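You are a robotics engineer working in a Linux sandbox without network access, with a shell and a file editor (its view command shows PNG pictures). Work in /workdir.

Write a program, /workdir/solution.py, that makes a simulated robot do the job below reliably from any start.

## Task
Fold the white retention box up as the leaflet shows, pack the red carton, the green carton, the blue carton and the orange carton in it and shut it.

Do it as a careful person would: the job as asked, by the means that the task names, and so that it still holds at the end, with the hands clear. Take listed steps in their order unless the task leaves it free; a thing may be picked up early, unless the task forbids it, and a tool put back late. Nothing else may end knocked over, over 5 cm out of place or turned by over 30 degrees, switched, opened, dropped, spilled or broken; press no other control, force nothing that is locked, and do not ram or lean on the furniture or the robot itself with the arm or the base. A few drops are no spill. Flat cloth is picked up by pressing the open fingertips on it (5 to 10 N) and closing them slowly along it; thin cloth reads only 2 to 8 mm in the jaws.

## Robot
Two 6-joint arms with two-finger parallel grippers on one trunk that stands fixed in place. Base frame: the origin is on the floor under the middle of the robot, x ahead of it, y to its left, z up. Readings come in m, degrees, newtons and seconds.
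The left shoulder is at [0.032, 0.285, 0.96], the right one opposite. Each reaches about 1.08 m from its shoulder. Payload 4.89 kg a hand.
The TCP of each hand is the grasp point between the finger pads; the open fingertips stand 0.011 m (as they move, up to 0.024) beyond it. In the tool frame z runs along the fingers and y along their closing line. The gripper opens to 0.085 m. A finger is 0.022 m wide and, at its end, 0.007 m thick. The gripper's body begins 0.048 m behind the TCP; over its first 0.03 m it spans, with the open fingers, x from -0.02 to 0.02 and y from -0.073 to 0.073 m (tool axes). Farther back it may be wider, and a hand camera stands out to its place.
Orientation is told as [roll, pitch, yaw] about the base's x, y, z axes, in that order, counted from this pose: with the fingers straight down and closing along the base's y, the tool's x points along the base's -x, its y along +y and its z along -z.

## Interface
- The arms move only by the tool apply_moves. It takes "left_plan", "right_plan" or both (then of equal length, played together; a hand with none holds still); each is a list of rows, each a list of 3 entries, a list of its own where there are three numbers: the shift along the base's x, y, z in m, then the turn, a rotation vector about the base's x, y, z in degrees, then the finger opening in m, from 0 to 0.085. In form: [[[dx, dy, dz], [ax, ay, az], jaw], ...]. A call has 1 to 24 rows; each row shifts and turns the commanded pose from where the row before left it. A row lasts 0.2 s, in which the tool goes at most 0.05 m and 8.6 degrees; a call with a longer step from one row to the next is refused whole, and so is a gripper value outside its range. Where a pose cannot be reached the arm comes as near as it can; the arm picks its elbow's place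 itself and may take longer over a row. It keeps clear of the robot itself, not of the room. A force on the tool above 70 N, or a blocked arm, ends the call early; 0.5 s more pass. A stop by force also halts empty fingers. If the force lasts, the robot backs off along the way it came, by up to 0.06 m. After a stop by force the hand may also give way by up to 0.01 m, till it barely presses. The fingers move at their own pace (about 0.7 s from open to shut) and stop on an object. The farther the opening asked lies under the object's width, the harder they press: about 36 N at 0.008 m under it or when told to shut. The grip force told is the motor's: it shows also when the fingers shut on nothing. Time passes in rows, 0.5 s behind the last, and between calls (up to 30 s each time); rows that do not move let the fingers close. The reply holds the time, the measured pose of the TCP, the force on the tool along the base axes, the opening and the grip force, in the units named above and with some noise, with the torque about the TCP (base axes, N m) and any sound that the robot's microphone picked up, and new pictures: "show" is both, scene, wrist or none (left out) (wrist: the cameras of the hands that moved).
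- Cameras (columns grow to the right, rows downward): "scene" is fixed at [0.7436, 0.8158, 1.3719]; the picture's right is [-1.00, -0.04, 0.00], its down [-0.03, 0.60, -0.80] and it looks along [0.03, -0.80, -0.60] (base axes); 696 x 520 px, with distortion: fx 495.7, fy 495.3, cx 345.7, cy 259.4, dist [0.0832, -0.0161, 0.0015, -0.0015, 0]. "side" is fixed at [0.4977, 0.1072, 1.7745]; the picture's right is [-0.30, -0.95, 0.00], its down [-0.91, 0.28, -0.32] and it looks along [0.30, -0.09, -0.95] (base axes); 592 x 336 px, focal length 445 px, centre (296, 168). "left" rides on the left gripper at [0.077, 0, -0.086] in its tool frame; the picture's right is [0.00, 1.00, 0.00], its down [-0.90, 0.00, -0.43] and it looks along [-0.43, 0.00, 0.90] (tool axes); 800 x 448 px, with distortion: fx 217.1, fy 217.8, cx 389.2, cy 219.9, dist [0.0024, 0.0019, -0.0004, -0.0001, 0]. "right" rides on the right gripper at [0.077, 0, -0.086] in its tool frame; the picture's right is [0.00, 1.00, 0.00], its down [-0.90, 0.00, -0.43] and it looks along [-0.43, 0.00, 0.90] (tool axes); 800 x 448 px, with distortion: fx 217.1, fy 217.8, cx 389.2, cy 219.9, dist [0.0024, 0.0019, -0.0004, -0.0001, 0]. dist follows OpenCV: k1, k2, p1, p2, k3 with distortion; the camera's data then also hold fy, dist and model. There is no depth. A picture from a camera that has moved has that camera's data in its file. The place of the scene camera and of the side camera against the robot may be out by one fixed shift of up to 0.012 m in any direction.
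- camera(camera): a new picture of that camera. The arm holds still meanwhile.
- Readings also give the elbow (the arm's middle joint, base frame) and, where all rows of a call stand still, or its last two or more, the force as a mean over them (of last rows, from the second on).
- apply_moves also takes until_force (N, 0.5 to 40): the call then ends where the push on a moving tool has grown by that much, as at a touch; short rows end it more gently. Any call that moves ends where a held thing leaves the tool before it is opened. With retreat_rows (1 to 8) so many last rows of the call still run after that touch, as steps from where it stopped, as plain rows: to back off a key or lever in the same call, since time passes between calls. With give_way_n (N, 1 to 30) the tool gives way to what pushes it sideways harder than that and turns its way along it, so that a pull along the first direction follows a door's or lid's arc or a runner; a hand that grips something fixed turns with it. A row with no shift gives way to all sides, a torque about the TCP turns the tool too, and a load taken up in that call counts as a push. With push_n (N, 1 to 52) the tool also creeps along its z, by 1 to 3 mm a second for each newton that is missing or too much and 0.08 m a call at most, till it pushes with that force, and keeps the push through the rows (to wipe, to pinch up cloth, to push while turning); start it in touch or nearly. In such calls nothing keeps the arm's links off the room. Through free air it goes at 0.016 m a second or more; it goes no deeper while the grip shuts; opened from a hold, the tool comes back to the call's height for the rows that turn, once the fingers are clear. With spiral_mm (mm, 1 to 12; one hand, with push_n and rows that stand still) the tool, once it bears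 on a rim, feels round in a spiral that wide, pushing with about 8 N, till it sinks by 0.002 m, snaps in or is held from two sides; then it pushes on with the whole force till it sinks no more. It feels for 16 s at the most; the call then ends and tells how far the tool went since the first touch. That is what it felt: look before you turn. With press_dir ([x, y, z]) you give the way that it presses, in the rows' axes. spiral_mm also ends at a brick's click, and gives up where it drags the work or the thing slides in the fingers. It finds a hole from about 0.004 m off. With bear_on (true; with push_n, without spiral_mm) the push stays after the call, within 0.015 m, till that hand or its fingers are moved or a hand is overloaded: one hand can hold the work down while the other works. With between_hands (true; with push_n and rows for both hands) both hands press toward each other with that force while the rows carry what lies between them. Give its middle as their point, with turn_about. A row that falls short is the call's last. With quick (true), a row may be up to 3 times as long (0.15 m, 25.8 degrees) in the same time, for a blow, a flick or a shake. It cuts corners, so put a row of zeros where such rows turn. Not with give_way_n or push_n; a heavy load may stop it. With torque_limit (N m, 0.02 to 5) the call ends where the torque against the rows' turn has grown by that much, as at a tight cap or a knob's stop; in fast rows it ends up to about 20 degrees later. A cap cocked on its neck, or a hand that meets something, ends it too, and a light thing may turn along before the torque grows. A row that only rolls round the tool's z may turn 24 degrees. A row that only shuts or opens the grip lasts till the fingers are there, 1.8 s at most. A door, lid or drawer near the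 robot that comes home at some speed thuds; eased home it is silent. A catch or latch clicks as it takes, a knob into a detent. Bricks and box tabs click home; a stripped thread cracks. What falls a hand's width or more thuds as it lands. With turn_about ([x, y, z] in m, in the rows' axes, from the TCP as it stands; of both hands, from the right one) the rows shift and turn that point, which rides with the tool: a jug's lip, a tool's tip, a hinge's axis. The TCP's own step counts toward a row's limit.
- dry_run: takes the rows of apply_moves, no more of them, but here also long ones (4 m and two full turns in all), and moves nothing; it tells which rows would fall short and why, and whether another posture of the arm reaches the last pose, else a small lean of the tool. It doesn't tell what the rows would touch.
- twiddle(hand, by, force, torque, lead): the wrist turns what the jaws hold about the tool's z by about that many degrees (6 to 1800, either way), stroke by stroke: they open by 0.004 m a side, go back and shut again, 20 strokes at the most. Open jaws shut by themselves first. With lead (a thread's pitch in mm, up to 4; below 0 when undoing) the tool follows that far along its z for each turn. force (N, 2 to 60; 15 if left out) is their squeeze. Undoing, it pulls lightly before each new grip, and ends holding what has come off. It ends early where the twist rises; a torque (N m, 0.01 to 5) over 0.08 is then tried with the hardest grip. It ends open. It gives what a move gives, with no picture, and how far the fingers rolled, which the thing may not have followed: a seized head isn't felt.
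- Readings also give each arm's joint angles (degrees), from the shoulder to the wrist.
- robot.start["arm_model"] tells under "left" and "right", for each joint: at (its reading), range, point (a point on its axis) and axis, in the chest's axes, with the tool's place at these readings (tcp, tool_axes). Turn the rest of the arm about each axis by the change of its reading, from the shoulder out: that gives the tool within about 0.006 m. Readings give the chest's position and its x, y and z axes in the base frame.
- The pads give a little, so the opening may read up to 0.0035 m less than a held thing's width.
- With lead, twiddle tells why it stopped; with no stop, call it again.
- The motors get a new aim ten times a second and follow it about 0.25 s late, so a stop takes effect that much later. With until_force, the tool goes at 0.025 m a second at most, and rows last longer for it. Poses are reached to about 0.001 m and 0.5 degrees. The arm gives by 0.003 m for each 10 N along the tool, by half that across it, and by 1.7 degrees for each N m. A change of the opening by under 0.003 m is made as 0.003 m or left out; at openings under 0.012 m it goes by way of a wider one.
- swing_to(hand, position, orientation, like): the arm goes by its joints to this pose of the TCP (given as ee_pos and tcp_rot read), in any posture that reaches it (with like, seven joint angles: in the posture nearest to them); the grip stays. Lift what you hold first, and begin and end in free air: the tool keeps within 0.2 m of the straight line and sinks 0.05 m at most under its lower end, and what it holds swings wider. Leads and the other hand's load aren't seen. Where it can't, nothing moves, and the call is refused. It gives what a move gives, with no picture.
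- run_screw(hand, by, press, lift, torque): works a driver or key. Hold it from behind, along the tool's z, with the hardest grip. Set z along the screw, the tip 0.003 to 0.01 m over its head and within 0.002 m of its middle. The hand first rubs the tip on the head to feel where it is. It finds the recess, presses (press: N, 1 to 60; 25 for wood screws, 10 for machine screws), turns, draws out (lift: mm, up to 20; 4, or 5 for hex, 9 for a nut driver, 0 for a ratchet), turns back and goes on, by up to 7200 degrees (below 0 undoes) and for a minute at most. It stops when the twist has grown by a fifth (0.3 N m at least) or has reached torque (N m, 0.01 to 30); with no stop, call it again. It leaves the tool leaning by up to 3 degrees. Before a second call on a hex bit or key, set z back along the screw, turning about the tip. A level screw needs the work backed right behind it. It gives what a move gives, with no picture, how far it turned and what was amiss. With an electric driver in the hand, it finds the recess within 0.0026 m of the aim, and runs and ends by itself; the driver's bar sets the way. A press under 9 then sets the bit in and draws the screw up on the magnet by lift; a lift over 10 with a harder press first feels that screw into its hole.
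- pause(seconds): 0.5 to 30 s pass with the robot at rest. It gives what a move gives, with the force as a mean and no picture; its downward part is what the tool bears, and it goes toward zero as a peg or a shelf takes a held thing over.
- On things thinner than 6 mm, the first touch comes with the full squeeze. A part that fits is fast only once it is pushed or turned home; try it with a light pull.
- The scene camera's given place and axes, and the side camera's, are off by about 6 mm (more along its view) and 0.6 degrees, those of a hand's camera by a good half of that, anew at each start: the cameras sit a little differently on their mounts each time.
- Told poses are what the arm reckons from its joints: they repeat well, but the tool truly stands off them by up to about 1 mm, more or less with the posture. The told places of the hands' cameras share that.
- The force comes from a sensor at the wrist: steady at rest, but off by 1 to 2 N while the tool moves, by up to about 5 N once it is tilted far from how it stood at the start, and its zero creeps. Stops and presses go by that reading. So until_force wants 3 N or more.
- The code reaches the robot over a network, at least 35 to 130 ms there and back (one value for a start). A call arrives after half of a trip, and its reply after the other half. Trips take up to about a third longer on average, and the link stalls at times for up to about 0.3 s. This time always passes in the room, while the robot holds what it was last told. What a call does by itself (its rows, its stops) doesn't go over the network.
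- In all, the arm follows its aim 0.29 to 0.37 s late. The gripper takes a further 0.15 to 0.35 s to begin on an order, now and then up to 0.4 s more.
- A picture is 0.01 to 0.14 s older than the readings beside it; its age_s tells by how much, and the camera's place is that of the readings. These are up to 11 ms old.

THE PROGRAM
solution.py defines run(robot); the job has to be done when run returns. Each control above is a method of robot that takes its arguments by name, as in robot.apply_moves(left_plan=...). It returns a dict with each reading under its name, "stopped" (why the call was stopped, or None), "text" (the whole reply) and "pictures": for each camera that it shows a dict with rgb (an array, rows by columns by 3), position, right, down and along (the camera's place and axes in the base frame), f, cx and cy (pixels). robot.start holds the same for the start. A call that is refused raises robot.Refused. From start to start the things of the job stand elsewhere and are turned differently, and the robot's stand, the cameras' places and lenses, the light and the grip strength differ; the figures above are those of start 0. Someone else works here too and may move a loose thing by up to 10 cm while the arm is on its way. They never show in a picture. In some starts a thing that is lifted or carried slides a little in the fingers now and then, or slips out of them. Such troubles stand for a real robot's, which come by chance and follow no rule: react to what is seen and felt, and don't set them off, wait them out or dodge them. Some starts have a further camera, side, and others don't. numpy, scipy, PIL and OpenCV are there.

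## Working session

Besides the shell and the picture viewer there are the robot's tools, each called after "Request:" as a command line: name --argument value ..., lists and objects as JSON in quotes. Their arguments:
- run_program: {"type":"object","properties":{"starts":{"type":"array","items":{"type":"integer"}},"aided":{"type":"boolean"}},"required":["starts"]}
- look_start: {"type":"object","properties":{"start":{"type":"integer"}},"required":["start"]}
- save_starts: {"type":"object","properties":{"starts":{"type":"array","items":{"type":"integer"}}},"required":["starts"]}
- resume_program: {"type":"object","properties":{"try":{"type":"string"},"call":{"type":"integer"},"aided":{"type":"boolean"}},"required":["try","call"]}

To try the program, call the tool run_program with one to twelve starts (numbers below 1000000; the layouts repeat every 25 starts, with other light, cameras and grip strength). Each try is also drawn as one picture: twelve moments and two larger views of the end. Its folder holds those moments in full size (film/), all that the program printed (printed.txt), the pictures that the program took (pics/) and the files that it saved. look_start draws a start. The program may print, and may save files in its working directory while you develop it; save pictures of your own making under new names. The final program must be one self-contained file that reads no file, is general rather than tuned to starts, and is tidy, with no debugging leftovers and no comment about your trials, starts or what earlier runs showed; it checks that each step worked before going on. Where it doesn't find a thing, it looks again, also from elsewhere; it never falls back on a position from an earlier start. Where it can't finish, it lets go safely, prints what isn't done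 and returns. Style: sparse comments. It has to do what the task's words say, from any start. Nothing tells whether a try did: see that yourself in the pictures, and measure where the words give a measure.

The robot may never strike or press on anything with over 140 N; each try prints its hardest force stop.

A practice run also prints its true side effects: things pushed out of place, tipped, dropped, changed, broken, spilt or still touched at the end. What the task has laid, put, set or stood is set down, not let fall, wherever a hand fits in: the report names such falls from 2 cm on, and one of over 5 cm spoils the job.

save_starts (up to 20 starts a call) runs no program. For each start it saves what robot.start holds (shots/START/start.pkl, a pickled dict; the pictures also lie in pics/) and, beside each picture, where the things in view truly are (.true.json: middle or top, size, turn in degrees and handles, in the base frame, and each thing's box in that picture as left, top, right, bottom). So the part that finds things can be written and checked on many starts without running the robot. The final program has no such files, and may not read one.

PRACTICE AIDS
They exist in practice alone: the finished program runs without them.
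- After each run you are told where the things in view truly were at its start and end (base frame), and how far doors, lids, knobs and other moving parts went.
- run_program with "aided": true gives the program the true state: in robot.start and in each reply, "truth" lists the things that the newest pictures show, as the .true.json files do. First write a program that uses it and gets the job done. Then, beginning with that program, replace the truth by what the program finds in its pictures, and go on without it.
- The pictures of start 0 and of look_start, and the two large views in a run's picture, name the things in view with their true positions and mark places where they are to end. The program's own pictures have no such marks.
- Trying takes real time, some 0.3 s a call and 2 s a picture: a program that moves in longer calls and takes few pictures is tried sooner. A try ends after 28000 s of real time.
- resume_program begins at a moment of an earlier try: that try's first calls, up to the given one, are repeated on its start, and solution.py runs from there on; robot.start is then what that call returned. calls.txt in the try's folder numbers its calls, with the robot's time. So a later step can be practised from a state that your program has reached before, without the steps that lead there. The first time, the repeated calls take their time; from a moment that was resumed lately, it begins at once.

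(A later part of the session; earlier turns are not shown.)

```bash
cd /workdir; cat src/1_base.py; cat src/build
```

```text
"""Folds a retention box from its flat blank, packs four cartons in it and shuts it.

Lengths are in mm and angles in degrees. The scene is mirrored, if need be, so that the lid lies to the left: L is
the hand on the lid's side, F the hand on the front wall's side. In the box's frame x runs from the near side wall to
the far one and y from the front wall to the lid. Card springs back, so each crease is bent well past its angle.
"""
from collections import namedtuple
from contextlib import suppress
from functools import partial
from itertools import product

import cv2
import numpy as np
from scipy.optimize import least_squares
from scipy.spatial.transform import Rotation

TABLE = 740.0
L, F = 'left', 'right'
OUT = {L: 1, F: -1}
SIDE = {-1: 'near', 1: 'far'}
END = {-1: 'front', 1: 'back'}
UP = np.array([0.0, 0.0, 1.0])
FINGERS_DOWN = np.diag([-1.0, 1.0, -1.0])

Pose = namedtuple('Pose', 'p R jaw')


class Halt(Exception):
    """The job cannot go on."""


class Blocked(Halt):
    """A step went wrong and may be tried again."""


# Geometry

def sin(a):
    return np.sin(np.radians(a))


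def cos(a):
    return np.cos(np.radians(a))


def vec(*v):
    return np.array(v, float)


def norm(v):
    return np.linalg.norm(v, axis=-1)


def heading(v):
    return np.degrees(np.arctan2(v[1], v[0]))


def turn(*v):
    return Rotation.from_rotvec(np.radians(v)).as_matrix()


def between(a, b):
    """The shift and the rotation vector that lead from one pose to another."""
    return b.p - a.p, np.degrees(Rotation.from_matrix(b.R @ a.R.T).as_rotvec())


def graded(n, *keys):
    """n rows of figures that pass through the keys, evenly spaced in the first figure."""
    keys = np.array(keys, float)
    first = np.linspace(keys[0, 0], keys[-1, 0], n)
    return np.stack([np.interp(first, keys[:, 0], column) for column in keys.T], 1)


def chain(pose, n, *keys):
    """n poses from each key to the next."""
    return [pose(*k) for a, b in zip(keys, keys[1:]) for k in np.linspace(a, b, n + 1)[1:]]


def tool(camera=180, lean_x=0, lean_y=0):
    """Fingers down, the camera on the side of that heading, the wrist leaning toward x and y."""
    return turn(-lean_y, lean_x, 0) @ turn(0, 0, camera - 180) @ FINGERS_DOWN


def finger_length(jaw):
    """How far the fingertips stand beyond the TCP."""
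    return 11 + 57.2 * (np.sqrt(1 - ((jaw / 2 - 5) / 57.2) ** 2) - 0.755)


def tip_at(p, R, jaw=0, corner=(0, 0)):
    return Pose(p - R @ [*corner, finger_length(jaw)], R, jaw)


def posture(hand, pose):
    """How far the arm stretches for a pose, and the roll of its last joint."""
    flip = np.diag([1.0, OUT[hand], 1.0])
    R = flip @ pose.R @ flip
    wrist = flip @ pose.p - 242 * R[:, 2] - [60, 420, 960]
    plane = turn(0, 0, -heading(wrist) - np.degrees(np.arcsin(min(1, 134 / norm(wrist[:2])))))
    wrist, R = plane @ wrist, plane @ R @ FINGERS_DOWN
    pitch = heading(R[[2, 0], 2])
    return np.hypot(wrist[0] - 100 * cos(pitch), wrist[2] + 100 * sin(pitch)), heading(R[1, [1, 0]])


def reachable(hand, *poses):
    return all(stretch < 800 and abs(roll) < 160 for stretch, roll in (posture(hand, p) for p in poses))


#!/usr/bin/env python
"""build [final | dev] [stop=N] [resume=RUN:STEP]"""
import sys, glob, pickle
src = ''.join(open(f).read() for f in sorted(glob.glob('/workdir/src/[1-5]_*.py'))); opts = dict(a.split('=') for a in sys.argv[2:])
if sys.argv[1] == 'dev':
    src += open('/workdir/src/dev.py').read()
    if 'exp' in opts: src += open('/workdir/src/%s.py' % opts['exp']).read()
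    if 'stop' in opts: src += 'STOP = %s\n' % opts['stop']
    if 'resume' in opts:
        run, step = opts['resume'].split(':'); d = glob.glob('/workdir/runs/%s*' % run)[0]
        snap = [s for s in pickle.load(open(d + '/snaps.pkl', 'rb')) if s['step'] == int(step)][0]; src += 'RESUME = %r\n' % snap; print(d, 'call', snap['call'])
open(opts.get('out', '/workdir/solution.py'), 'w').write(src)
```

```bash
cd /workdir; cat src/2_see.py
```

```text
# Seeing

def rectangle(x0, x1, y0, y1):
    return [(x0, y0), (x1, y0), (x1, y1), (x0, y1)]


def symmetric(*half):
    return [*half] + [(-x, y) for x, y in half[::-1]]


Panel = namedtuple('Panel', 'parent crease outward outline')
Edges = namedtuple('Edges', 'index face points normals signed band')


def die_cut():
    inner = symmetric((88.3, -136.4), (85.5, -186.6), (67, -186.6), (65, -189.8), (36, -189.8), (34, -186.6))
    ear = np.array([(94.5, 73.2), (142.5, 73.2), (142.5, 112.5), (132.5, 132.4), (94.5, 132.4)])
    wing = np.array([(87, 136), (95.8, 138), (104.7, 143.7), (113.3, 153), (121.5, 165.3), (129.4, 181),
                     (131.7, 190), (131.7, 248.5), (87, 266)])
    panels = {
        'base': Panel(None, None, None, rectangle(-91.4, 91.4, -76.5, 76.5)),
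        'front': Panel('base', (0, -76.5), (0, -1), rectangle(-92, 92, -129.6, -76.5)),
        'top': Panel('front', (0, -129.6), (0, -1), rectangle(-88.5, 88.5, -136.4, -129.6)),
        'inner': Panel('top', (0, -136.4), (0, -1), inner),
        'back': Panel('base', (0, 76.5), (0, 1), rectangle(-91.4, 91.4, 76.5, 129.7)),
        'lid': Panel('back', (0, 129.7), (0, 1), rectangle(-87, 87, 129.7, 272.7)),
        'flap': Panel('lid', (0, 272.7), (0, 1), symmetric((82.5, 272.7), (70.7, 317.5))),
    }
    for sx, side in SIDE.items():
        panels[side] = Panel('base', (sx * 91.4, 0), (sx, 0), rectangle(sx * 91.4, sx * 144.4, -73.2, 73.2))
        panels[f'{side} wing'] = Panel('lid', (sx * 87, 0), (sx, 0), wing * [sx, 1])
        for sy, end in END.items():
            panels[f'{side} {end} ear'] = Panel(side, (0, sy * 73.2), (0, sy), ear * [sx, sy])
    return panels


class Blank:
    """The jointed card. Its state is x, y, yaw and then the angle of each crease."""

    def __init__(self):
        self.panels = die_cut()
        self.names = list(self.panels)
        self.slot = {name: 3 + i for i, name in enumerate(self.names[1:])}
        self.map = np.full((1300, 1300), 255, np.uint8)
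        samples = []
        for k, panel in enumerate(self.panels.values()):
            outline = np.array(panel.outline, float)
            if cv2.contourArea(outline.astype('f4'), True) < 0:
                outline = outline[::-1]
            cv2.fillPoly(self.map, [np.round(2 * outline + 650).astype('i4')], k)
            for a, side in zip(outline, np.roll(outline, -1, 0) - outline):
                n = int(norm(side) / 4)
                samples += [(k, *a + side * (i + 0.5) / n, 0, *side / norm(side), 0) for i in range(n)]
        samples = np.array(samples)
        self.owner, self.point, self.tangent = samples[:, 0].astype(int), samples[:, 1:4], samples[:, 4:]
        self.neighbour = self.label(self.point + 1.2 * np.cross(self.tangent, UP))

    def label(self, q):
        i = np.clip(2 * q[..., :2] + 650.5, 0, 1299).astype(int)
        return self.map[i[..., 1], i[..., 0]]

    def branch(self, names):
        """Which outline samples move with these creases."""
        names = list(names)
        for name, panel in self.panels.items():
            if panel.parent in names:
                names.append(name)
        return np.isin(self.owner, [self.names.index(name) for name in names])

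    def frames(self, state):
        hinged = list(self.panels.values())[1:]
        axes = np.array([(p.outward[1], -p.outward[0], 0) for p in hinged])
        R, t = [turn(0, 0, state[2])], [vec(state[0], state[1], TABLE + 1.5)]
        for panel, bend in zip(hinged, Rotation.from_rotvec(axes * np.radians(state[3:, None])).as_matrix()):
            k = self.names.index(panel.parent)
            R.append(R[k] @ bend)
            t.append(t[k] + (R[k] - R[-1]) @ vec(*panel.crease, 0))
        return np.array(R), np.array(t)

    def points(self, frames, index, face):
        R, t = (a[self.owner[index]] for a in frames)
        return np.einsum('nij,nj->ni', R, self.point[index] + np.outer(face, 1.5 * UP)) + t

    def raised(self, state):
        """The outline samples that stand off the table."""
        points = self.points(self.frames(state), slice(None), 0)
        return points[points[:, 2] > TABLE + 10]

    def edges(self, state, view, which=True):
        """The borders that a view shows. Where signed, the picture darkens along the normal."""
        R, t = frames = self.frames(state)
        eye = np.einsum('kij,ki->kj', R, view.position - t)
        faces, cut = np.sign(eye[:, 2]), self.neighbour == 255
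        index = np.flatnonzero(which & (cut | (faces[self.owner] != faces[self.neighbour * ~cut])))
        axes, face, cut = R[self.owner[index]], faces[self.owner[index]], cut[index]
        shown, reverse = self.points(frames, index, face), self.points(frames, index, -face)
        u = view.project(shown)
        along = view.project(shown + np.einsum('nij,nj->ni', axes, self.tangent[index])) - u
        normals = along[:, ::-1] * [-1, 1] * (view.handed * face / (norm(along) + 1e-9))[:, None]
        # A cut edge shows as a tan band with a border on either side.
        band = ((view.project(reverse) - u) * normals).sum(1) * cut
        signed = (band > 0.5) | cut & (axes[:, 2, 2] > 0.97)
        keep = norm(along) > 0.25 * view.K[0, 0] / norm(shown - view.position)
        pairs = (index, index), (face, -face), (shown, reverse), (normals, -normals), (signed, signed), (band, band)
        edges = Edges(*(np.concatenate([a[keep], b[keep & (band > 1.5)]]) for a, b in pairs))
        local = np.einsum('kij,kni->knj', R, edges.points - t[:, None])
        share = local[..., 2] / (local[..., 2] - eye[:, None, 2] + 1e-9)
        crossed = self.label(local + share[..., None] * (eye[:, None] - local)) == np.arange(len(R))[:, None]
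        hidden = (crossed & (share < 1) & (share * norm(edges.points - view.position) > 2)).any(0)
        keep = ~hidden & view.sample(view.clear, view.project(edges.points))
        return Edges(*(a[keep] for a in edges))


BLANK = Blank()


def square(size):
    return np.ones((size, size), 'u1')


class View:
    """A picture, freed of distortion, with its camera in the working frame."""

    def __init__(self, name, picture, mirror, mount):
        self.name, self.handed, self.slopes = name, np.linalg.det(mirror), {}
        self.K = np.array([[picture['f'], 0, picture['cx']], [0, picture.get('fy', picture['f']), picture['cy']], UP])
        self.rgb = cv2.undistort(np.asarray(picture['rgb'], 'f4'), self.K, vec(*picture.get('dist', np.zeros(5))))
        self.told_position = mirror @ picture['position'] * 1000
        self.told_axes = np.array([picture['right'], picture['down'], picture['along']]) @ mirror
        self.correct(mount)
        grey = self.rgb[..., :2].mean(2)
        self.white = np.percentile(grey, 90)
        self.grey = grey / self.white
        dark = (cv2.blur(self.rgb.max(2), (3, 3)) < 0.3 * self.white).astype('u1')
        robot = cv2.morphologyEx(cv2.morphologyEx(dark, cv2.MORPH_OPEN, square(9)), cv2.MORPH_CLOSE, square(25))
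        self.clear = cv2.dilate(np.pad(robot[3:-3, 3:-3], 3, constant_values=1), square(11)) == 0
        self.tint = np.median((self.rgb + 1)[self.clear] / (grey + 1)[self.clear, None], axis=0)
        warmth = cv2.GaussianBlur(self.rgb / self.tint @ [1, 0, -1] / self.white, (0, 0), 1.2)
        self.tan = cv2.morphologyEx(warmth, cv2.MORPH_TOPHAT, square(11))
        self.tan -= 2 * np.median(self.tan)

    def correct(self, mount):
        self.position = self.told_position + mount[:3] @ self.told_axes
        self.axes = turn(*mount[3:]) @ self.told_axes

    def project(self, points):
        q = (points - self.position) @ (self.K @ self.axes).T
        return q[..., :2] / np.maximum(q[..., 2:], 1e-3)

    def ground(self, u, z):
        ray = np.linalg.solve(self.K @ self.axes, [*u, 1])
        return self.position + ray * (z - self.position[2]) / min(ray[2], -1e-6)

    @staticmethod
    def sample(image, u):
        rows, columns = image.shape[:2]
        return image[np.clip(u[..., 1] + 0.5, 0, rows - 1).astype(int),
                     np.clip(u[..., 0] + 0.5, 0, columns - 1).astype(int)]

    def slope(self, blur):
        """How steeply the picture darkens, in units of the faintest edge that counts."""
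        if blur not in self.slopes:
            smooth = cv2.GaussianBlur(self.grey, (0, 0), blur)
            self.slopes[blur] = np.dstack(np.gradient(smooth)[::-1]) * float(-np.hypot(blur, 1) / 0.03)
        return self.slopes[blur]

    def bands(self, edges, u):
        """How fully each cut edge shows its colour."""
        middle = u + edges.normals * edges.band[:, None] / 2
        return np.clip(self.sample(self.tan, middle) / (0.02 * edges.band.clip(1, 5)), 0, 1)

    def agreement(self, edges, blur, shift=0):
        u = self.project(edges.points + shift)
        slope = self.sample(self.slope(blur), u)
        across = (slope * edges.normals).sum(-1)
        across = np.where(edges.signed, across, abs(across))
        score = np.clip(across / 1.5, 0, 1) * (across / (norm(slope) + 1e-6)) ** 4 - 0.3
        score = np.where(edges.band > 1.2, 1.5 * self.bands(edges, u) + score / 2 - 0.3, score)
        return (score * self.sample(self.clear, u)).sum(-1)

    def match(self, edges, reach):
        """Whether each border is found within reach along its normal, and where."""
        if not len(edges.index):
            return np.zeros(0, bool), np.zeros((0, 2))
        u, normals, offsets = self.project(edges.points), edges.normals, np.arange(-reach - 0.5, reach + 0.6, 0.5)
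        line = (u[:, None] + offsets[:, None] * normals[:, None]).astype('f4')
        slope = cv2.remap(self.slope(0.8), line[..., 0], line[..., 1], cv2.INTER_CUBIC)
        across = (slope * normals[:, None]).sum(2)
        across = np.where(edges.signed[:, None], across, abs(across))
        inner = across[:, 1:-1]
        peak = (inner > 1) & (inner >= across[:, 2:]) & (inner > across[:, :-2])
        peak &= ((across > 0.8 * norm(slope)) & self.sample(self.clear, line))[:, 1:-1]
        rows, best = np.arange(len(u)), np.where(peak, inner.clip(0, 3) - 2 * abs(offsets[1:-1]) / reach, -9).argmax(1)
        a, b, c = (across[rows, best + k] for k in range(3))
        offset = offsets[best + 1] + 0.25 * (a - c) / np.minimum(a - 2 * b + c, -1e-6)
        return peak[rows, best], u + normals * offset[:, None]


def support(state, views, which=True):
    """The share of the expected borders that the pictures bear out."""
    found = []
    for view in views:
        edges = BLANK.edges(state, view, which)
        found += [*view.match(edges, 1.5)[0] | (edges.band > 1.2) & (view.bands(edges, view.project(edges.points)) > 0.7)]
    return sum(found) / (len(found) + 20)


def refine(state, views, creases=0.0, which=True, reaches=(8, 6, 4, 3, 2), mounts=None):
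    """Fits the state, and the mounts if given, to the pictures; creases is how far each angle may be off."""
    n, mounts = len(state), mounts or {}

    def misses(z, matches):
        for view in views:
            if view.name in mounts:
                view.correct(z[n:].reshape(-1, 6)[list(mounts).index(view.name)])
        frames = BLANK.frames(z[:n])
        return np.concatenate([((view.project(BLANK.points(frames, e.index, e.face)) - u) * e.normals).sum(1)[found]
                               for view, e, found, u in matches])

    z = prior = np.concatenate([state, *mounts.values()])
    spread = np.r_[10, 10, 3, np.zeros(n - 3) + creases, np.tile([3, 3, 3, 0.4, 0.4, 0.4], len(mounts))]
    free, belief = np.eye(len(z))[spread > 0], np.diag(spread[spread > 0] ** -2.0)
    for reach in reaches:
        expected = [BLANK.edges(z[:n], view, which) for view in views]
        matches = [(view, e, *view.match(e, reach)) for view, e in zip(views, expected)]
        miss = misses(z, matches)
        J = np.transpose([misses(z + 0.01 * step, matches) - miss for step in free]) / 0.01
        change = np.zeros(len(free))
        for _ in range(6):
            weighted = J.T * 0.5 / (1 + ((miss + J @ change) / (0.25 * reach)) ** 2)
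            change = -np.linalg.solve(weighted @ J + belief, weighted @ miss + belief @ free @ (z - prior))
        z = z + change @ free
        misses(z, matches)
    mounts.update(zip(list(mounts), z[n:].reshape(-1, 6)))
    return z[:n]


def locate(state, views, span, yaws, step, which=True):
    """Searches a grid of places around the state for the card as it is folded."""
    grid = np.array(list(product(*[np.arange(-r, r + 1, step) for r in span], [0.0])))
    places = []
    for yaw in yaws:
        trial, score = state.copy(), 0
        trial[2] += yaw
        for view in views:
            edges = BLANK.edges(trial, view, which)
            k = max(1, len(edges.index) // 90)
            score += k * view.agreement(Edges(*(a[::k] for a in edges)), 0.35 * step, grid[:, None])
        trial[:2] += grid[score.argmax(), :2]
        places.append((score.max(), trial))
    places.sort(key=lambda place: -place[0])
    return max((refine(trial, views, which=which) for _, trial in places[:5]), key=lambda s: support(s, views, which))


def evidence(state, views, names):
    return sum(view.agreement(BLANK.edges(state, view, BLANK.branch(names)), 1.2) for view in views)


def scan(state, views, names, expected, cost=0):
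    """Tries the angles of one crease, or of two at once; they change only on good evidence."""
    slots = [BLANK.slot[name] for name in names]
    span, step = (180, 1.5) if len(names) == 1 else (24, 2)
    least = -50 if names[0].endswith(('ear', 'wing')) else -4
    trials = []
    for angles in product(*[np.arange(max(a - span, least), min(a + span, 115), step) for a in state[slots]]):
        trials.append(state.copy())
        trials[-1][slots] = angles

    def merit(trial):
        return evidence(trial, views, names) - np.sqrt(abs(trial - expected)[slots]).sum()

    best = max(trials, key=merit)
    return best if merit(best) > max(merit(state), 0) + cost else state


def fit_creases(state, views, bent):
    fit, singles = state, [[name] for name in BLANK.slot if name in bent]
    pairs = [pair for pair in (['front', 'top'], ['back', 'lid']) if bent >= set(pair)]
    for names in singles + pairs + singles:
        fit = scan(fit, views, names, state)
    for name in BLANK.slot:
        if name not in bent and support(fit, views, BLANK.owner == BLANK.names.index(name)) < 0.4:
            fit = scan(fit, views, [name], state, cost=15)
    return refine(fit, views, [4 if name in bent else 0.5 for name in BLANK.slot], reaches=(4, 3, 2))


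def track(state, views, bent):
    """The card's new state, or None; bent names the creases whose angles are in doubt."""
    def guesses(steady):
        yield refine(state, views, which=steady)
        yield state
        yield locate(state, views, (16, 16), range(-6, 7, 2), 4, steady)
        yield locate(state, views, (120, 120), range(-32, 33, 4), 8, steady)

    best, most = None, 0.45
    for guess in guesses(~BLANK.branch(bent)):
        fit = fit_creases(guess, views, bent)
        if support(fit, views) > most:
            best, most = fit, support(fit, views)
        if most > 0.72:
            break
    return best


def table_edge(view):
    """Where the table's front edge lies in x, or None."""
    x, y = np.meshgrid(np.arange(480, 720.0), view.position[1] + np.arange(-300, 301, 6), indexing='ij')
    u = view.project(np.dstack([x, y, np.full_like(x, TABLE)]))
    strip = np.where(view.sample(view.clear, u)[..., None], view.sample(view.rgb, u), np.nan)
    steps = norm(np.ma.median(np.ma.masked_invalid(strip[6:] - strip[:-6]), axis=1).filled(0))
    steps *= np.isfinite(strip[6:] + strip[:-6])[..., 0].mean(1) > 0.5
    weights = np.maximum(steps - steps.max() / 2, 0) * (abs(np.arange(len(steps)) - steps.argmax()) < 8)
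    return np.average(x[3:-3, 0], weights=weights) if steps.max() > 8 else None


HUES = {'red': (358, 11), 'green': (143, 30), 'blue': (230, 18), 'orange': (20.5, 6)}
STANCES = [(vec(66, 36, 21), 0), (vec(66, 21, 36), 0.7), (vec(36, 21, 66), 0.7)]
CORNERS = np.array(list(product((-0.5, 0.5), repeat=3)))
FAN = np.array([cos(np.arange(0, 360, 15)), sin(np.arange(0, 360, 15))])


class Carton(namedtuple('Carton', 'p yaw size misfit')):
    def corners(self):
        return self.p + CORNERS * self.size @ turn(0, 0, -self.yaw)

    def distance(self, points):
        outside = abs((points - self.p) @ turn(0, 0, self.yaw)) - self.size / 2
        return norm(np.maximum(outside[:, :2], 0)).min()


def patches(view, colour):
    """The pixels of each patch of a carton's colour."""
    hue, saturation, value = cv2.split(cv2.cvtColor(view.rgb / view.tint, cv2.COLOR_RGB2HSV))
    middle, width = HUES[colour]
    off = abs((hue - middle + 180) % 360 - 180)
    strong = cv2.medianBlur(((off < width) & (saturation > 0.5) & (value > 0.2 * view.white)).astype('u1'), 3)
    faint = cv2.medianBlur(((off < 1.45 * width) & (saturation > 0.25) & (value > 0.15 * view.white)).astype('u1'), 3)
    across_label = cv2.morphologyEx(strong, cv2.MORPH_CLOSE, square(27))
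    _, labels = cv2.connectedComponents(cv2.dilate(faint, square(5)) | across_label)
    return [np.argwhere(faint & (labels == k))[:, ::-1] for k in np.flatnonzero(np.bincount(labels[strong > 0]) > 25)]


def fit_carton(view, pixels, size, doubt):
    """The block on the table whose outline best wraps the pixels."""
    reach = (pixels @ FAN).max(0)
    x, y, z = middle = view.ground(pixels.mean(0), TABLE + size[2] / 2)
    scale = abs((middle - view.position) @ view.axes[2]) / view.K[0, 0]

    def gaps(q):
        return (view.project(Carton(vec(q[0], q[1], z), q[2], size, 0).corners()) @ FAN).max(0) - reach

    fit = least_squares(gaps, min(([x, y, a] for a in range(0, 180, 12)), key=lambda q: np.var(gaps(q))), max_nfev=12)
    return Carton(vec(*fit.x[:2], z), fit.x[2], size, scale * (np.sqrt(np.mean(fit.fun ** 2)) + doubt))


def find_carton(views, colour, edge):
    fits = []
    for view in views:
        for pixels in patches(view, colour):
            x, y, _ = view.ground(pixels.mean(0), TABLE + 10)
            if edge - 20 < x < edge + 650 and abs(y) < 640:
                fits += [fit_carton(view, pixels, *stance) for stance in STANCES]
    return min((fit for fit in fits if fit.misfit < 8), key=lambda fit: fit.misfit, default=None)
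```

```bash
cd /workdir; cat src/3_bot.py; cat src/dev.py; cat summ show
```

```text
# The robot

class Bot:
    """Both arms and what is known of the scene, in the working frame."""

    def __init__(self, robot):
        self.robot, self.reading, self.heard = robot, robot.start, ''
        self.mounts = {name: np.zeros(6) for name in (L, F)}
        self.state, self.bent, self.cartons, self.edge = np.zeros(3 + len(BLANK.slot)), set(), {}, None
        self.face(1)

    def face(self, side):
        self.side, self.mirror = side, np.diag([1.0, side, 1.0])
        self.real = {L: L, F: F} if side > 0 else {L: F, F: L}
        self.jaw = {h: min(85, self.width(h)) for h in (L, F)}

    def note(self, reply):
        self.reading = {**self.reading, **reply}
        self.heard += str(reply.get('heard', ''))
        return reply

    def width(self, hand):
        return self.reading[self.real[hand] + '_width'] * 1000

    def pose(self, hand):
        name = self.real[hand]
        R = Rotation.from_euler('xyz', self.reading[name + '_tcp_rot'], degrees=True).as_matrix() @ FINGERS_DOWN
        return Pose(self.mirror @ self.reading[name + '_ee_pos'] * 1000, self.mirror @ R @ self.mirror, self.jaw[hand])

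    @property
    def origin(self):
        return vec(*self.state[:2], TABLE)

    @property
    def axes(self):
        return turn(0, 0, self.state[2])

    def angle(self, name):
        return self.state[BLANK.slot[name]]

    def local(self, p):
        return (p - self.origin) @ self.axes

    def tip(self, hand):
        p, R, _ = self.pose(hand)
        return self.local(p + R[:, 2] * finger_length(self.width(hand)))

    def at(self, p, R, jaw=0, corner=(0, 0)):
        """The pose that puts the fingertips, or a corner of them, at a point of the box's frame."""
        return tip_at(self.origin + self.axes @ p, self.axes @ R, jaw, corner)

    def touching(self, p, normal, R):
        return self.at(p + normal * (abs(normal @ R[:, :2]) @ [11, 7]), R)

    def shifted(self, pose, shift):
        return pose._replace(p=pose.p + self.axes @ shift)

    def by(self, hand, shift=(0, 0, 0), jaw=None):
        pose = self.shifted(self.pose(hand), shift)
        return pose if jaw is None else pose._replace(jaw=jaw)

    def risen(self, hand, height):
        return self.by(hand, UP * max(0, height - self.tip(hand)[2]))

    def via(self, hand, goal):
        """The way to a pose, with a pose between where the last joint has to go the long way round."""
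        here = self.pose(hand)
        roll = posture(hand, goal)[1] - posture(hand, here)[1]
        halfway = Pose((here.p + goal.p) / 2, here.R @ turn(0, 0, -OUT[hand] * roll / 2), goal.jaw)
        return [halfway, goal] if abs(roll) > 130 else [goal]

    def stages(self, paths, step, twist):
        """The paths in short, simultaneous stages."""
        here, stages = {h: self.pose(h) for h in paths}, []
        for i in range(max(map(len, paths.values()))):
            goal = {h: path[min(i, len(path) - 1)] for h, path in paths.items()}
            moves = {h: between(here[h], goal[h]) for h in paths}
            n = max(1, *(np.ceil(max(norm(d) / step, norm(w) / twist) - 1e-6) for d, w in moves.values()))
            stages += [{h: Pose(here[h].p + d * t, turn(*w * t) @ here[h].R, goal[h].jaw) for h, (d, w) in moves.items()}
                       for t in np.arange(1, n + 1) / n]
            here = goal
        return stages

    def plans(self, stages):
        """The rows of one call, and how many of the stages they cover."""
        here, rows, done = {h: self.pose(h) for h in stages[0]}, [], 0
        while done < len(stages) and len(rows) < 24:
            moves = {h: between(here[h], goal) for h, goal in stages[done].items()}
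            n = max(1, *(max(norm(d) / 49, norm(w) / 8.55) for d, w in moves.values()))
            rows.append({})
            for h, (d, w) in moves.items():
                self.jaw[h] = stages[done][h].jaw
                here[h] = Pose(here[h].p + d / n, turn(*w / n) @ here[h].R, self.jaw[h])
                rows[-1][h] = [(self.mirror @ d / n / 1000).round(7).tolist(),
                               (self.side * self.mirror @ w / n).round(4).tolist(), float(self.jaw[h]) / 1000]
            done += n == 1
        return {self.real[h] + '_plan': [row[h] for row in rows] for h in here}, done

    def go(self, paths, step=45, twist=8.4, still=0, holding=False, **options):
        """Moves each hand through its poses; False if a touch that was asked for ends the move."""
        stages = self.stages(paths, step, twist)
        stages += stages[-1:] * still
        while stages:
            plans, done = self.plans(stages)
            reply = self.note(self.robot.apply_moves(**plans, **options))
            stopped = reply['stopped'] or ''
            if holding and any(self.width(h) < self.jaw[h] + 4 for h in paths):
                raise Blocked('a carton slipped out of the fingers')
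            if 'left the tool' in stopped:
                done = int(stopped.split('row')[1].split()[0]) - 1
            elif 'as much' in stopped:
                return False
            elif stopped or any('reach' in key for key in reply):
                raise Blocked(stopped or 'a pose is out of reach')
            stages = stages[done:]
        return True

    def move(self, hand, *poses, **options):
        return self.go({hand: poses}, **options)

    def feel(self, hand, *poses, force=10, step=5):
        """Goes slowly where nothing should be in the way."""
        if not self.move(hand, *poses, step=step, until_force=force):
            raise Blocked('something is in the way of the fingers')

    def press(self, hand, force, still=3, **options):
        self.move(hand, self.by(hand), still=still, push_n=force, press_dir=[0, 0, -1], **options)

    def dwell(self, seconds):
        self.note(self.robot.pause(seconds=seconds))

    def rest(self, *hands, lean=0, y=330):
        self.go({h: [self.risen(h, 130)] for h in hands})
        self.go({h: self.via(h, Pose(vec(720, OUT[h] * y, TABLE + 270), tool(180, -lean), 0)) for h in hands}, still=2)

    def shoot(self, *cameras):
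        names = [self.real.get(camera, camera) for camera in cameras]
        return {name: self.note(self.robot.camera(camera=name))['pictures'][name] for name in names}

    def views(self, pictures):
        return [View(name, picture, self.mirror, self.mounts.get(name, np.zeros(6))) for name, picture in pictures.items()]

    def assume(self, angles):
        for name, angle in angles.items():
            self.state[BLANK.slot[name]] = angle
        self.bent -= set(angles)

    def expect(self, angles):
        """Notes where creases should now rest; the next look measures them."""
        self.assume(angles)
        self.bent |= set(angles)

    def look(self, *hands):
        """Finds the box again in the pictures of these hands."""
        views = self.views(self.shoot(*hands))
        state = track(self.state, views, self.bent)
        if state is None:
            raise Blocked('the box is not in sight')
        self.state, self.bent = state, set()
        return views


# ---- development only
import pickle, hashlib, sys, time, traceback
np.set_printoptions(precision=1, suppress=True, linewidth=200)
_log = []; TRUTH = {}; FRESH = set(); LOOKS = []; SNAPS = []; CALLS = [0]; RESUME = None; STOP = None; FULL = True
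def print(*a):
    _log.append(' '.join(str(x) for x in a)); open('log.txt', 'w').write('\n'.join(_log) + '\n')
NAMES = {'near': 'left side', 'far': 'right side', 'near front ear': 'left front ear', 'far front ear': 'right front ear', 'near back ear': 'left back ear', 'far back ear': 'right back ear',
         'front': 'front wall', 'top': 'wall top', 'inner': 'inner wall', 'back': 'back wall', 'lid': 'lid', 'near wing': 'left lid wing', 'far wing': 'right lid wing', 'flap': 'lid flap'}
def abbr(n): return ''.join(w[0] for w in n.split()).upper() if ' ' in n else n
def true_name(n, side): n = NAMES[n]; return 'white retention box ' + (n if side > 0 else n.replace('left', 'X').replace('right', 'left').replace('X', 'right'))
def true_state(truth, side):
    t = truth['white retention box']; x = np.zeros(17); x[:3] = t['centre'][0] * 1000, side * t['centre'][1] * 1000, t['yaw'] if side > 0 else (360 - t['yaw']) % 360 - 180
    for n, k in BLANK.slot.items(): x[k] = truth.get(true_name(n, side), {'now': 0})['now']
    return x
def caller():
    f = sys._getframe(2)
    while f.f_code.co_name in ('move', 'feel', 'press', 'go', '_go', 'look', '_look', 'inspect', 'shoot', 'overview', 'fork') and f.f_back: f = f.f_back
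    return f.f_code.co_name
def sim(b): return type(b.robot).__name__ == 'Sim'
O = {n: getattr(Bot, n) for n in ('note', 'go', 'look', 'shoot', 'views')}
def _note(b, o):
    CALLS[0] += 1; t = o.get('truth')
    if t:
        for x in (t.get('things', t) if isinstance(t, dict) else t): TRUTH[x['name']] = x; FRESH.add(x['name'])
    if o.get('heard'): print('   heard', o['heard'])
    if o.get('stopped') and 'as much' not in o['stopped']: print('   stop:', o['stopped'][:90])
    return O['note'](b, o)
def _go(b, paths, **kw):
    try: return O['go'](b, paths, **kw)
    except Halt as e: print('  !!', type(e).__name__, str(e)[:80], 'in', caller()); raise
    finally:
        if len(paths) == 1 and (kw.get('still') or kw.get('until_force')):
            h = list(paths)[0]; print('  .', caller(), CALLS[0], h[0], 'tip', b.tip(h), 'F', b.axes.T @ b.mirror @ b.reading[b.real[h] + '_contact_force'], 'w %.1f' % b.width(h))
def _shoot(b, *cams):
    FRESH.clear(); pics = O['shoot'](b, *cams)
    if TRUTH and not sim(b) and FULL and b.mounts[L].any(): O['shoot'](b, 'scene')
    if not sim(b):
        LOOKS.append(dict(tag=caller(), call=CALLS[0], side=b.side, truth=dict(TRUTH), fresh=set(FRESH), state=b.state.copy(), bent=set(b.bent), mounts=dict(b.mounts), edge=b.edge,
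                          pics={n: {**{k: v for k, v in p.items() if k != 'rgb'}, 'md5': hashlib.md5(np.ascontiguousarray(p['rgb'])).hexdigest()} for n, p in pics.items()}))
        pickle.dump(LOOKS, open('looks.pkl', 'wb'))
    return pics
def _look(b, *hands):
    bent = set(b.bent); t = time.process_time(); views = []
    if sim(b): b.shoot(*hands); b.state = true_state(TRUTH, b.side); b.bent = set()
    else:
        try: views = O['look'](b, *hands)
        except Halt: print('  !! look failed', len(LOOKS) - 1); raise
    s = 'L%d %s t=%.0f %s' % (len(LOOKS) - 1, caller(), b.reading['time_s'], b.state[:3])
    if views: s += ' sup %.2f cpu %.0f' % (support(b.state, views), time.process_time() - t)
    tr = true_state(TRUTH, b.side) if TRUTH else None
    if TRUTH: s += ' err %s' % (b.state - tr)[:3]
    for n, k in BLANK.slot.items():
        known = TRUTH and true_name(n, b.side) in FRESH
        if n in bent or known and abs(tr[k] - b.state[k]) > 3: s += ' %s=%.0f' % (abbr(n), b.state[k]) + ('(%.0f)' % tr[k] if known else '')
    print(s); return views
def spy(b, tag, names, hand=None, cams=('scene', L, F)):
    FRESH.clear(); O['shoot'](b, *cams); tr = true_state(TRUTH, b.side)
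    print('  spy', tag, CALLS[0], tr[:3], *['%s=%.0f' % (abbr(n), tr[BLANK.slot[n]]) for n in names if true_name(n, b.side) in FRESH], *(('tip', b.tip(hand), 'F', b.axes.T @ b.mirror @ b.reading[b.real[hand] + '_contact_force']) if hand else ()))
Bot.note, Bot.go, Bot.look, Bot.shoot = _note, _go, _look, _shoot
_find, _job, _run, _choose = find_carton, job, run, choose_grasp
def find_carton(views, colour, edge):
    c = _find(views, colour, edge); t = TRUTH.get(colour + ' carton')
    print('  carton', colour, c and (c.p[:2], round(c.yaw), int(c.size[2]), round(c.misfit, 1)), c and t and c.p[:2] - np.array(t['centre'][:2]) * [1000, 1000 * views[0].handed])
    return c
def choose_grasp(b, colour, *a):
    g = _choose(b, colour, *a); print('  grasp', colour, g.hand, g.awkward, g.opening, '%.1f' % g.room(BLANK.raised(b.state), others(b, colour))); return g
def job(b):
    steps = _job(b)
    def wrap(i, f):
        def g(b):
            SNAPS.append(dict(step=i, call=CALLS[0] + (RESUME or {}).get('call', 0), side=b.side, state=b.state.tolist(), edge=b.edge and float(b.edge), mounts={k: v.tolist() for k, v in b.mounts.items()}, heard=b.heard,
                              cartons={k: (c.p.tolist(), float(c.yaw), c.size.tolist()) for k, c in b.cartons.items()}, jaw={k: float(v) for k, v in b.jaw.items()}))
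            pickle.dump(SNAPS, open('snaps.pkl', 'wb')); print('== step', i, steps[i][0], 'call', CALLS[0], *(('edge %.1f' % b.edge, b.mounts) if i == 1 else ()))
            try: f(b)
            except Halt: raise
            except Exception: print(traceback.format_exc()); raise
        return g
    if sim(b): use_truth(b)
    if RESUME:
        b.face(RESUME['side']); b.state = np.array(RESUME['state']); b.edge = RESUME['edge']; b.mounts = {k: np.array(v) for k, v in RESUME['mounts'].items()}; b.heard = RESUME['heard']; b.jaw = RESUME['jaw']
        b.cartons = {k: Carton(np.array(p), y, np.array(s), 0) for k, (p, y, s) in RESUME['cartons'].items()}
    steps = steps[:STOP] + [('end', lambda b: None)]
    return [(n, wrap(i, f)) for i, (n, f) in enumerate(steps)][(RESUME or {}).get('step', 0):]
def use_truth(b):
    g = globals(); b.note(b.robot.start); b.face(1 if cos(TRUTH['white retention box']['yaw']) > 0 else -1); b.edge = b.robot.edge; b.state = true_state(TRUTH, b.side)
    carton = lambda views, n, edge: Carton(b.mirror @ TRUTH[n + ' carton']['centre'] * 1000, b.side * TRUTH[n + ' carton']['yaw'], vec(66, 36, 21), 0)
    b.cartons = {n: carton(0, n, 0) for n in HUES}; Bot.views = lambda b, p: []
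    g.update(survey=lambda b: b.rest(L, F), calibrate=lambda b, v: None, find_carton=carton, in_box=lambda b, v, n: (abs(b.local(carton(0, n, 0).p)[:2]) < [88, 70]).all())
#!/usr/bin/env python
"""summ RUN: one line per start with retries, troubles and the end"""
import sys, glob, re
for d in sorted(glob.glob('/workdir/runs/%s_*' % sys.argv[1])):
    t = open(d + '/log.txt').read(); parts = re.split(r'== step (\d+) ', t); out = []
    for n, p in zip(parts[1::2], parts[2::2]):
        k = len(re.findall(r'^L\d+ attempt', p, re.M)); x = len(re.findall(r'!!', p))
        if k > 1 or x: out.append('%s:%d%s' % (n, k, '!' * x))
    sup = [float(x) for x in re.findall(r'sup ([\d.]+)', t)]; errs = [max(abs(float(v)) for v in x.split()) for x in re.findall(r'err \[([^\]]*)\]', t)]
    print(d.split('/')[-1], 'last', parts[-2], ' '.join(out), 'clicks', t.count('click'), 'minsup %.2f' % min(sup or [0]), 'maxerr %.1f' % max(errs[1:] or [0]), *re.findall(r'Stopped: [^.]*', t), 'CRASH' * ('Traceback' in t))
#!/bin/bash
# show RUN_start [from-step] [extra grep -v]
grep -v '^  \. \(slide\|hold\|pick\|carry\|rest\|fold_ear\|raise_side\|crack\|inspect\|attempt\|calib\|survey\|search\|fork\|fold_front\)' /workdir/runs/$1/log.txt | grep -v '^  carton\|^  grasp\|held thing left' | sed -n "/== step ${2:-0} /,/== step ${3:-99} /p" | sed 's/ cpu [0-9]//; s/  */ /g; s/\[ /[/g; s/ \]/]/g' | cut -c1-170
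```

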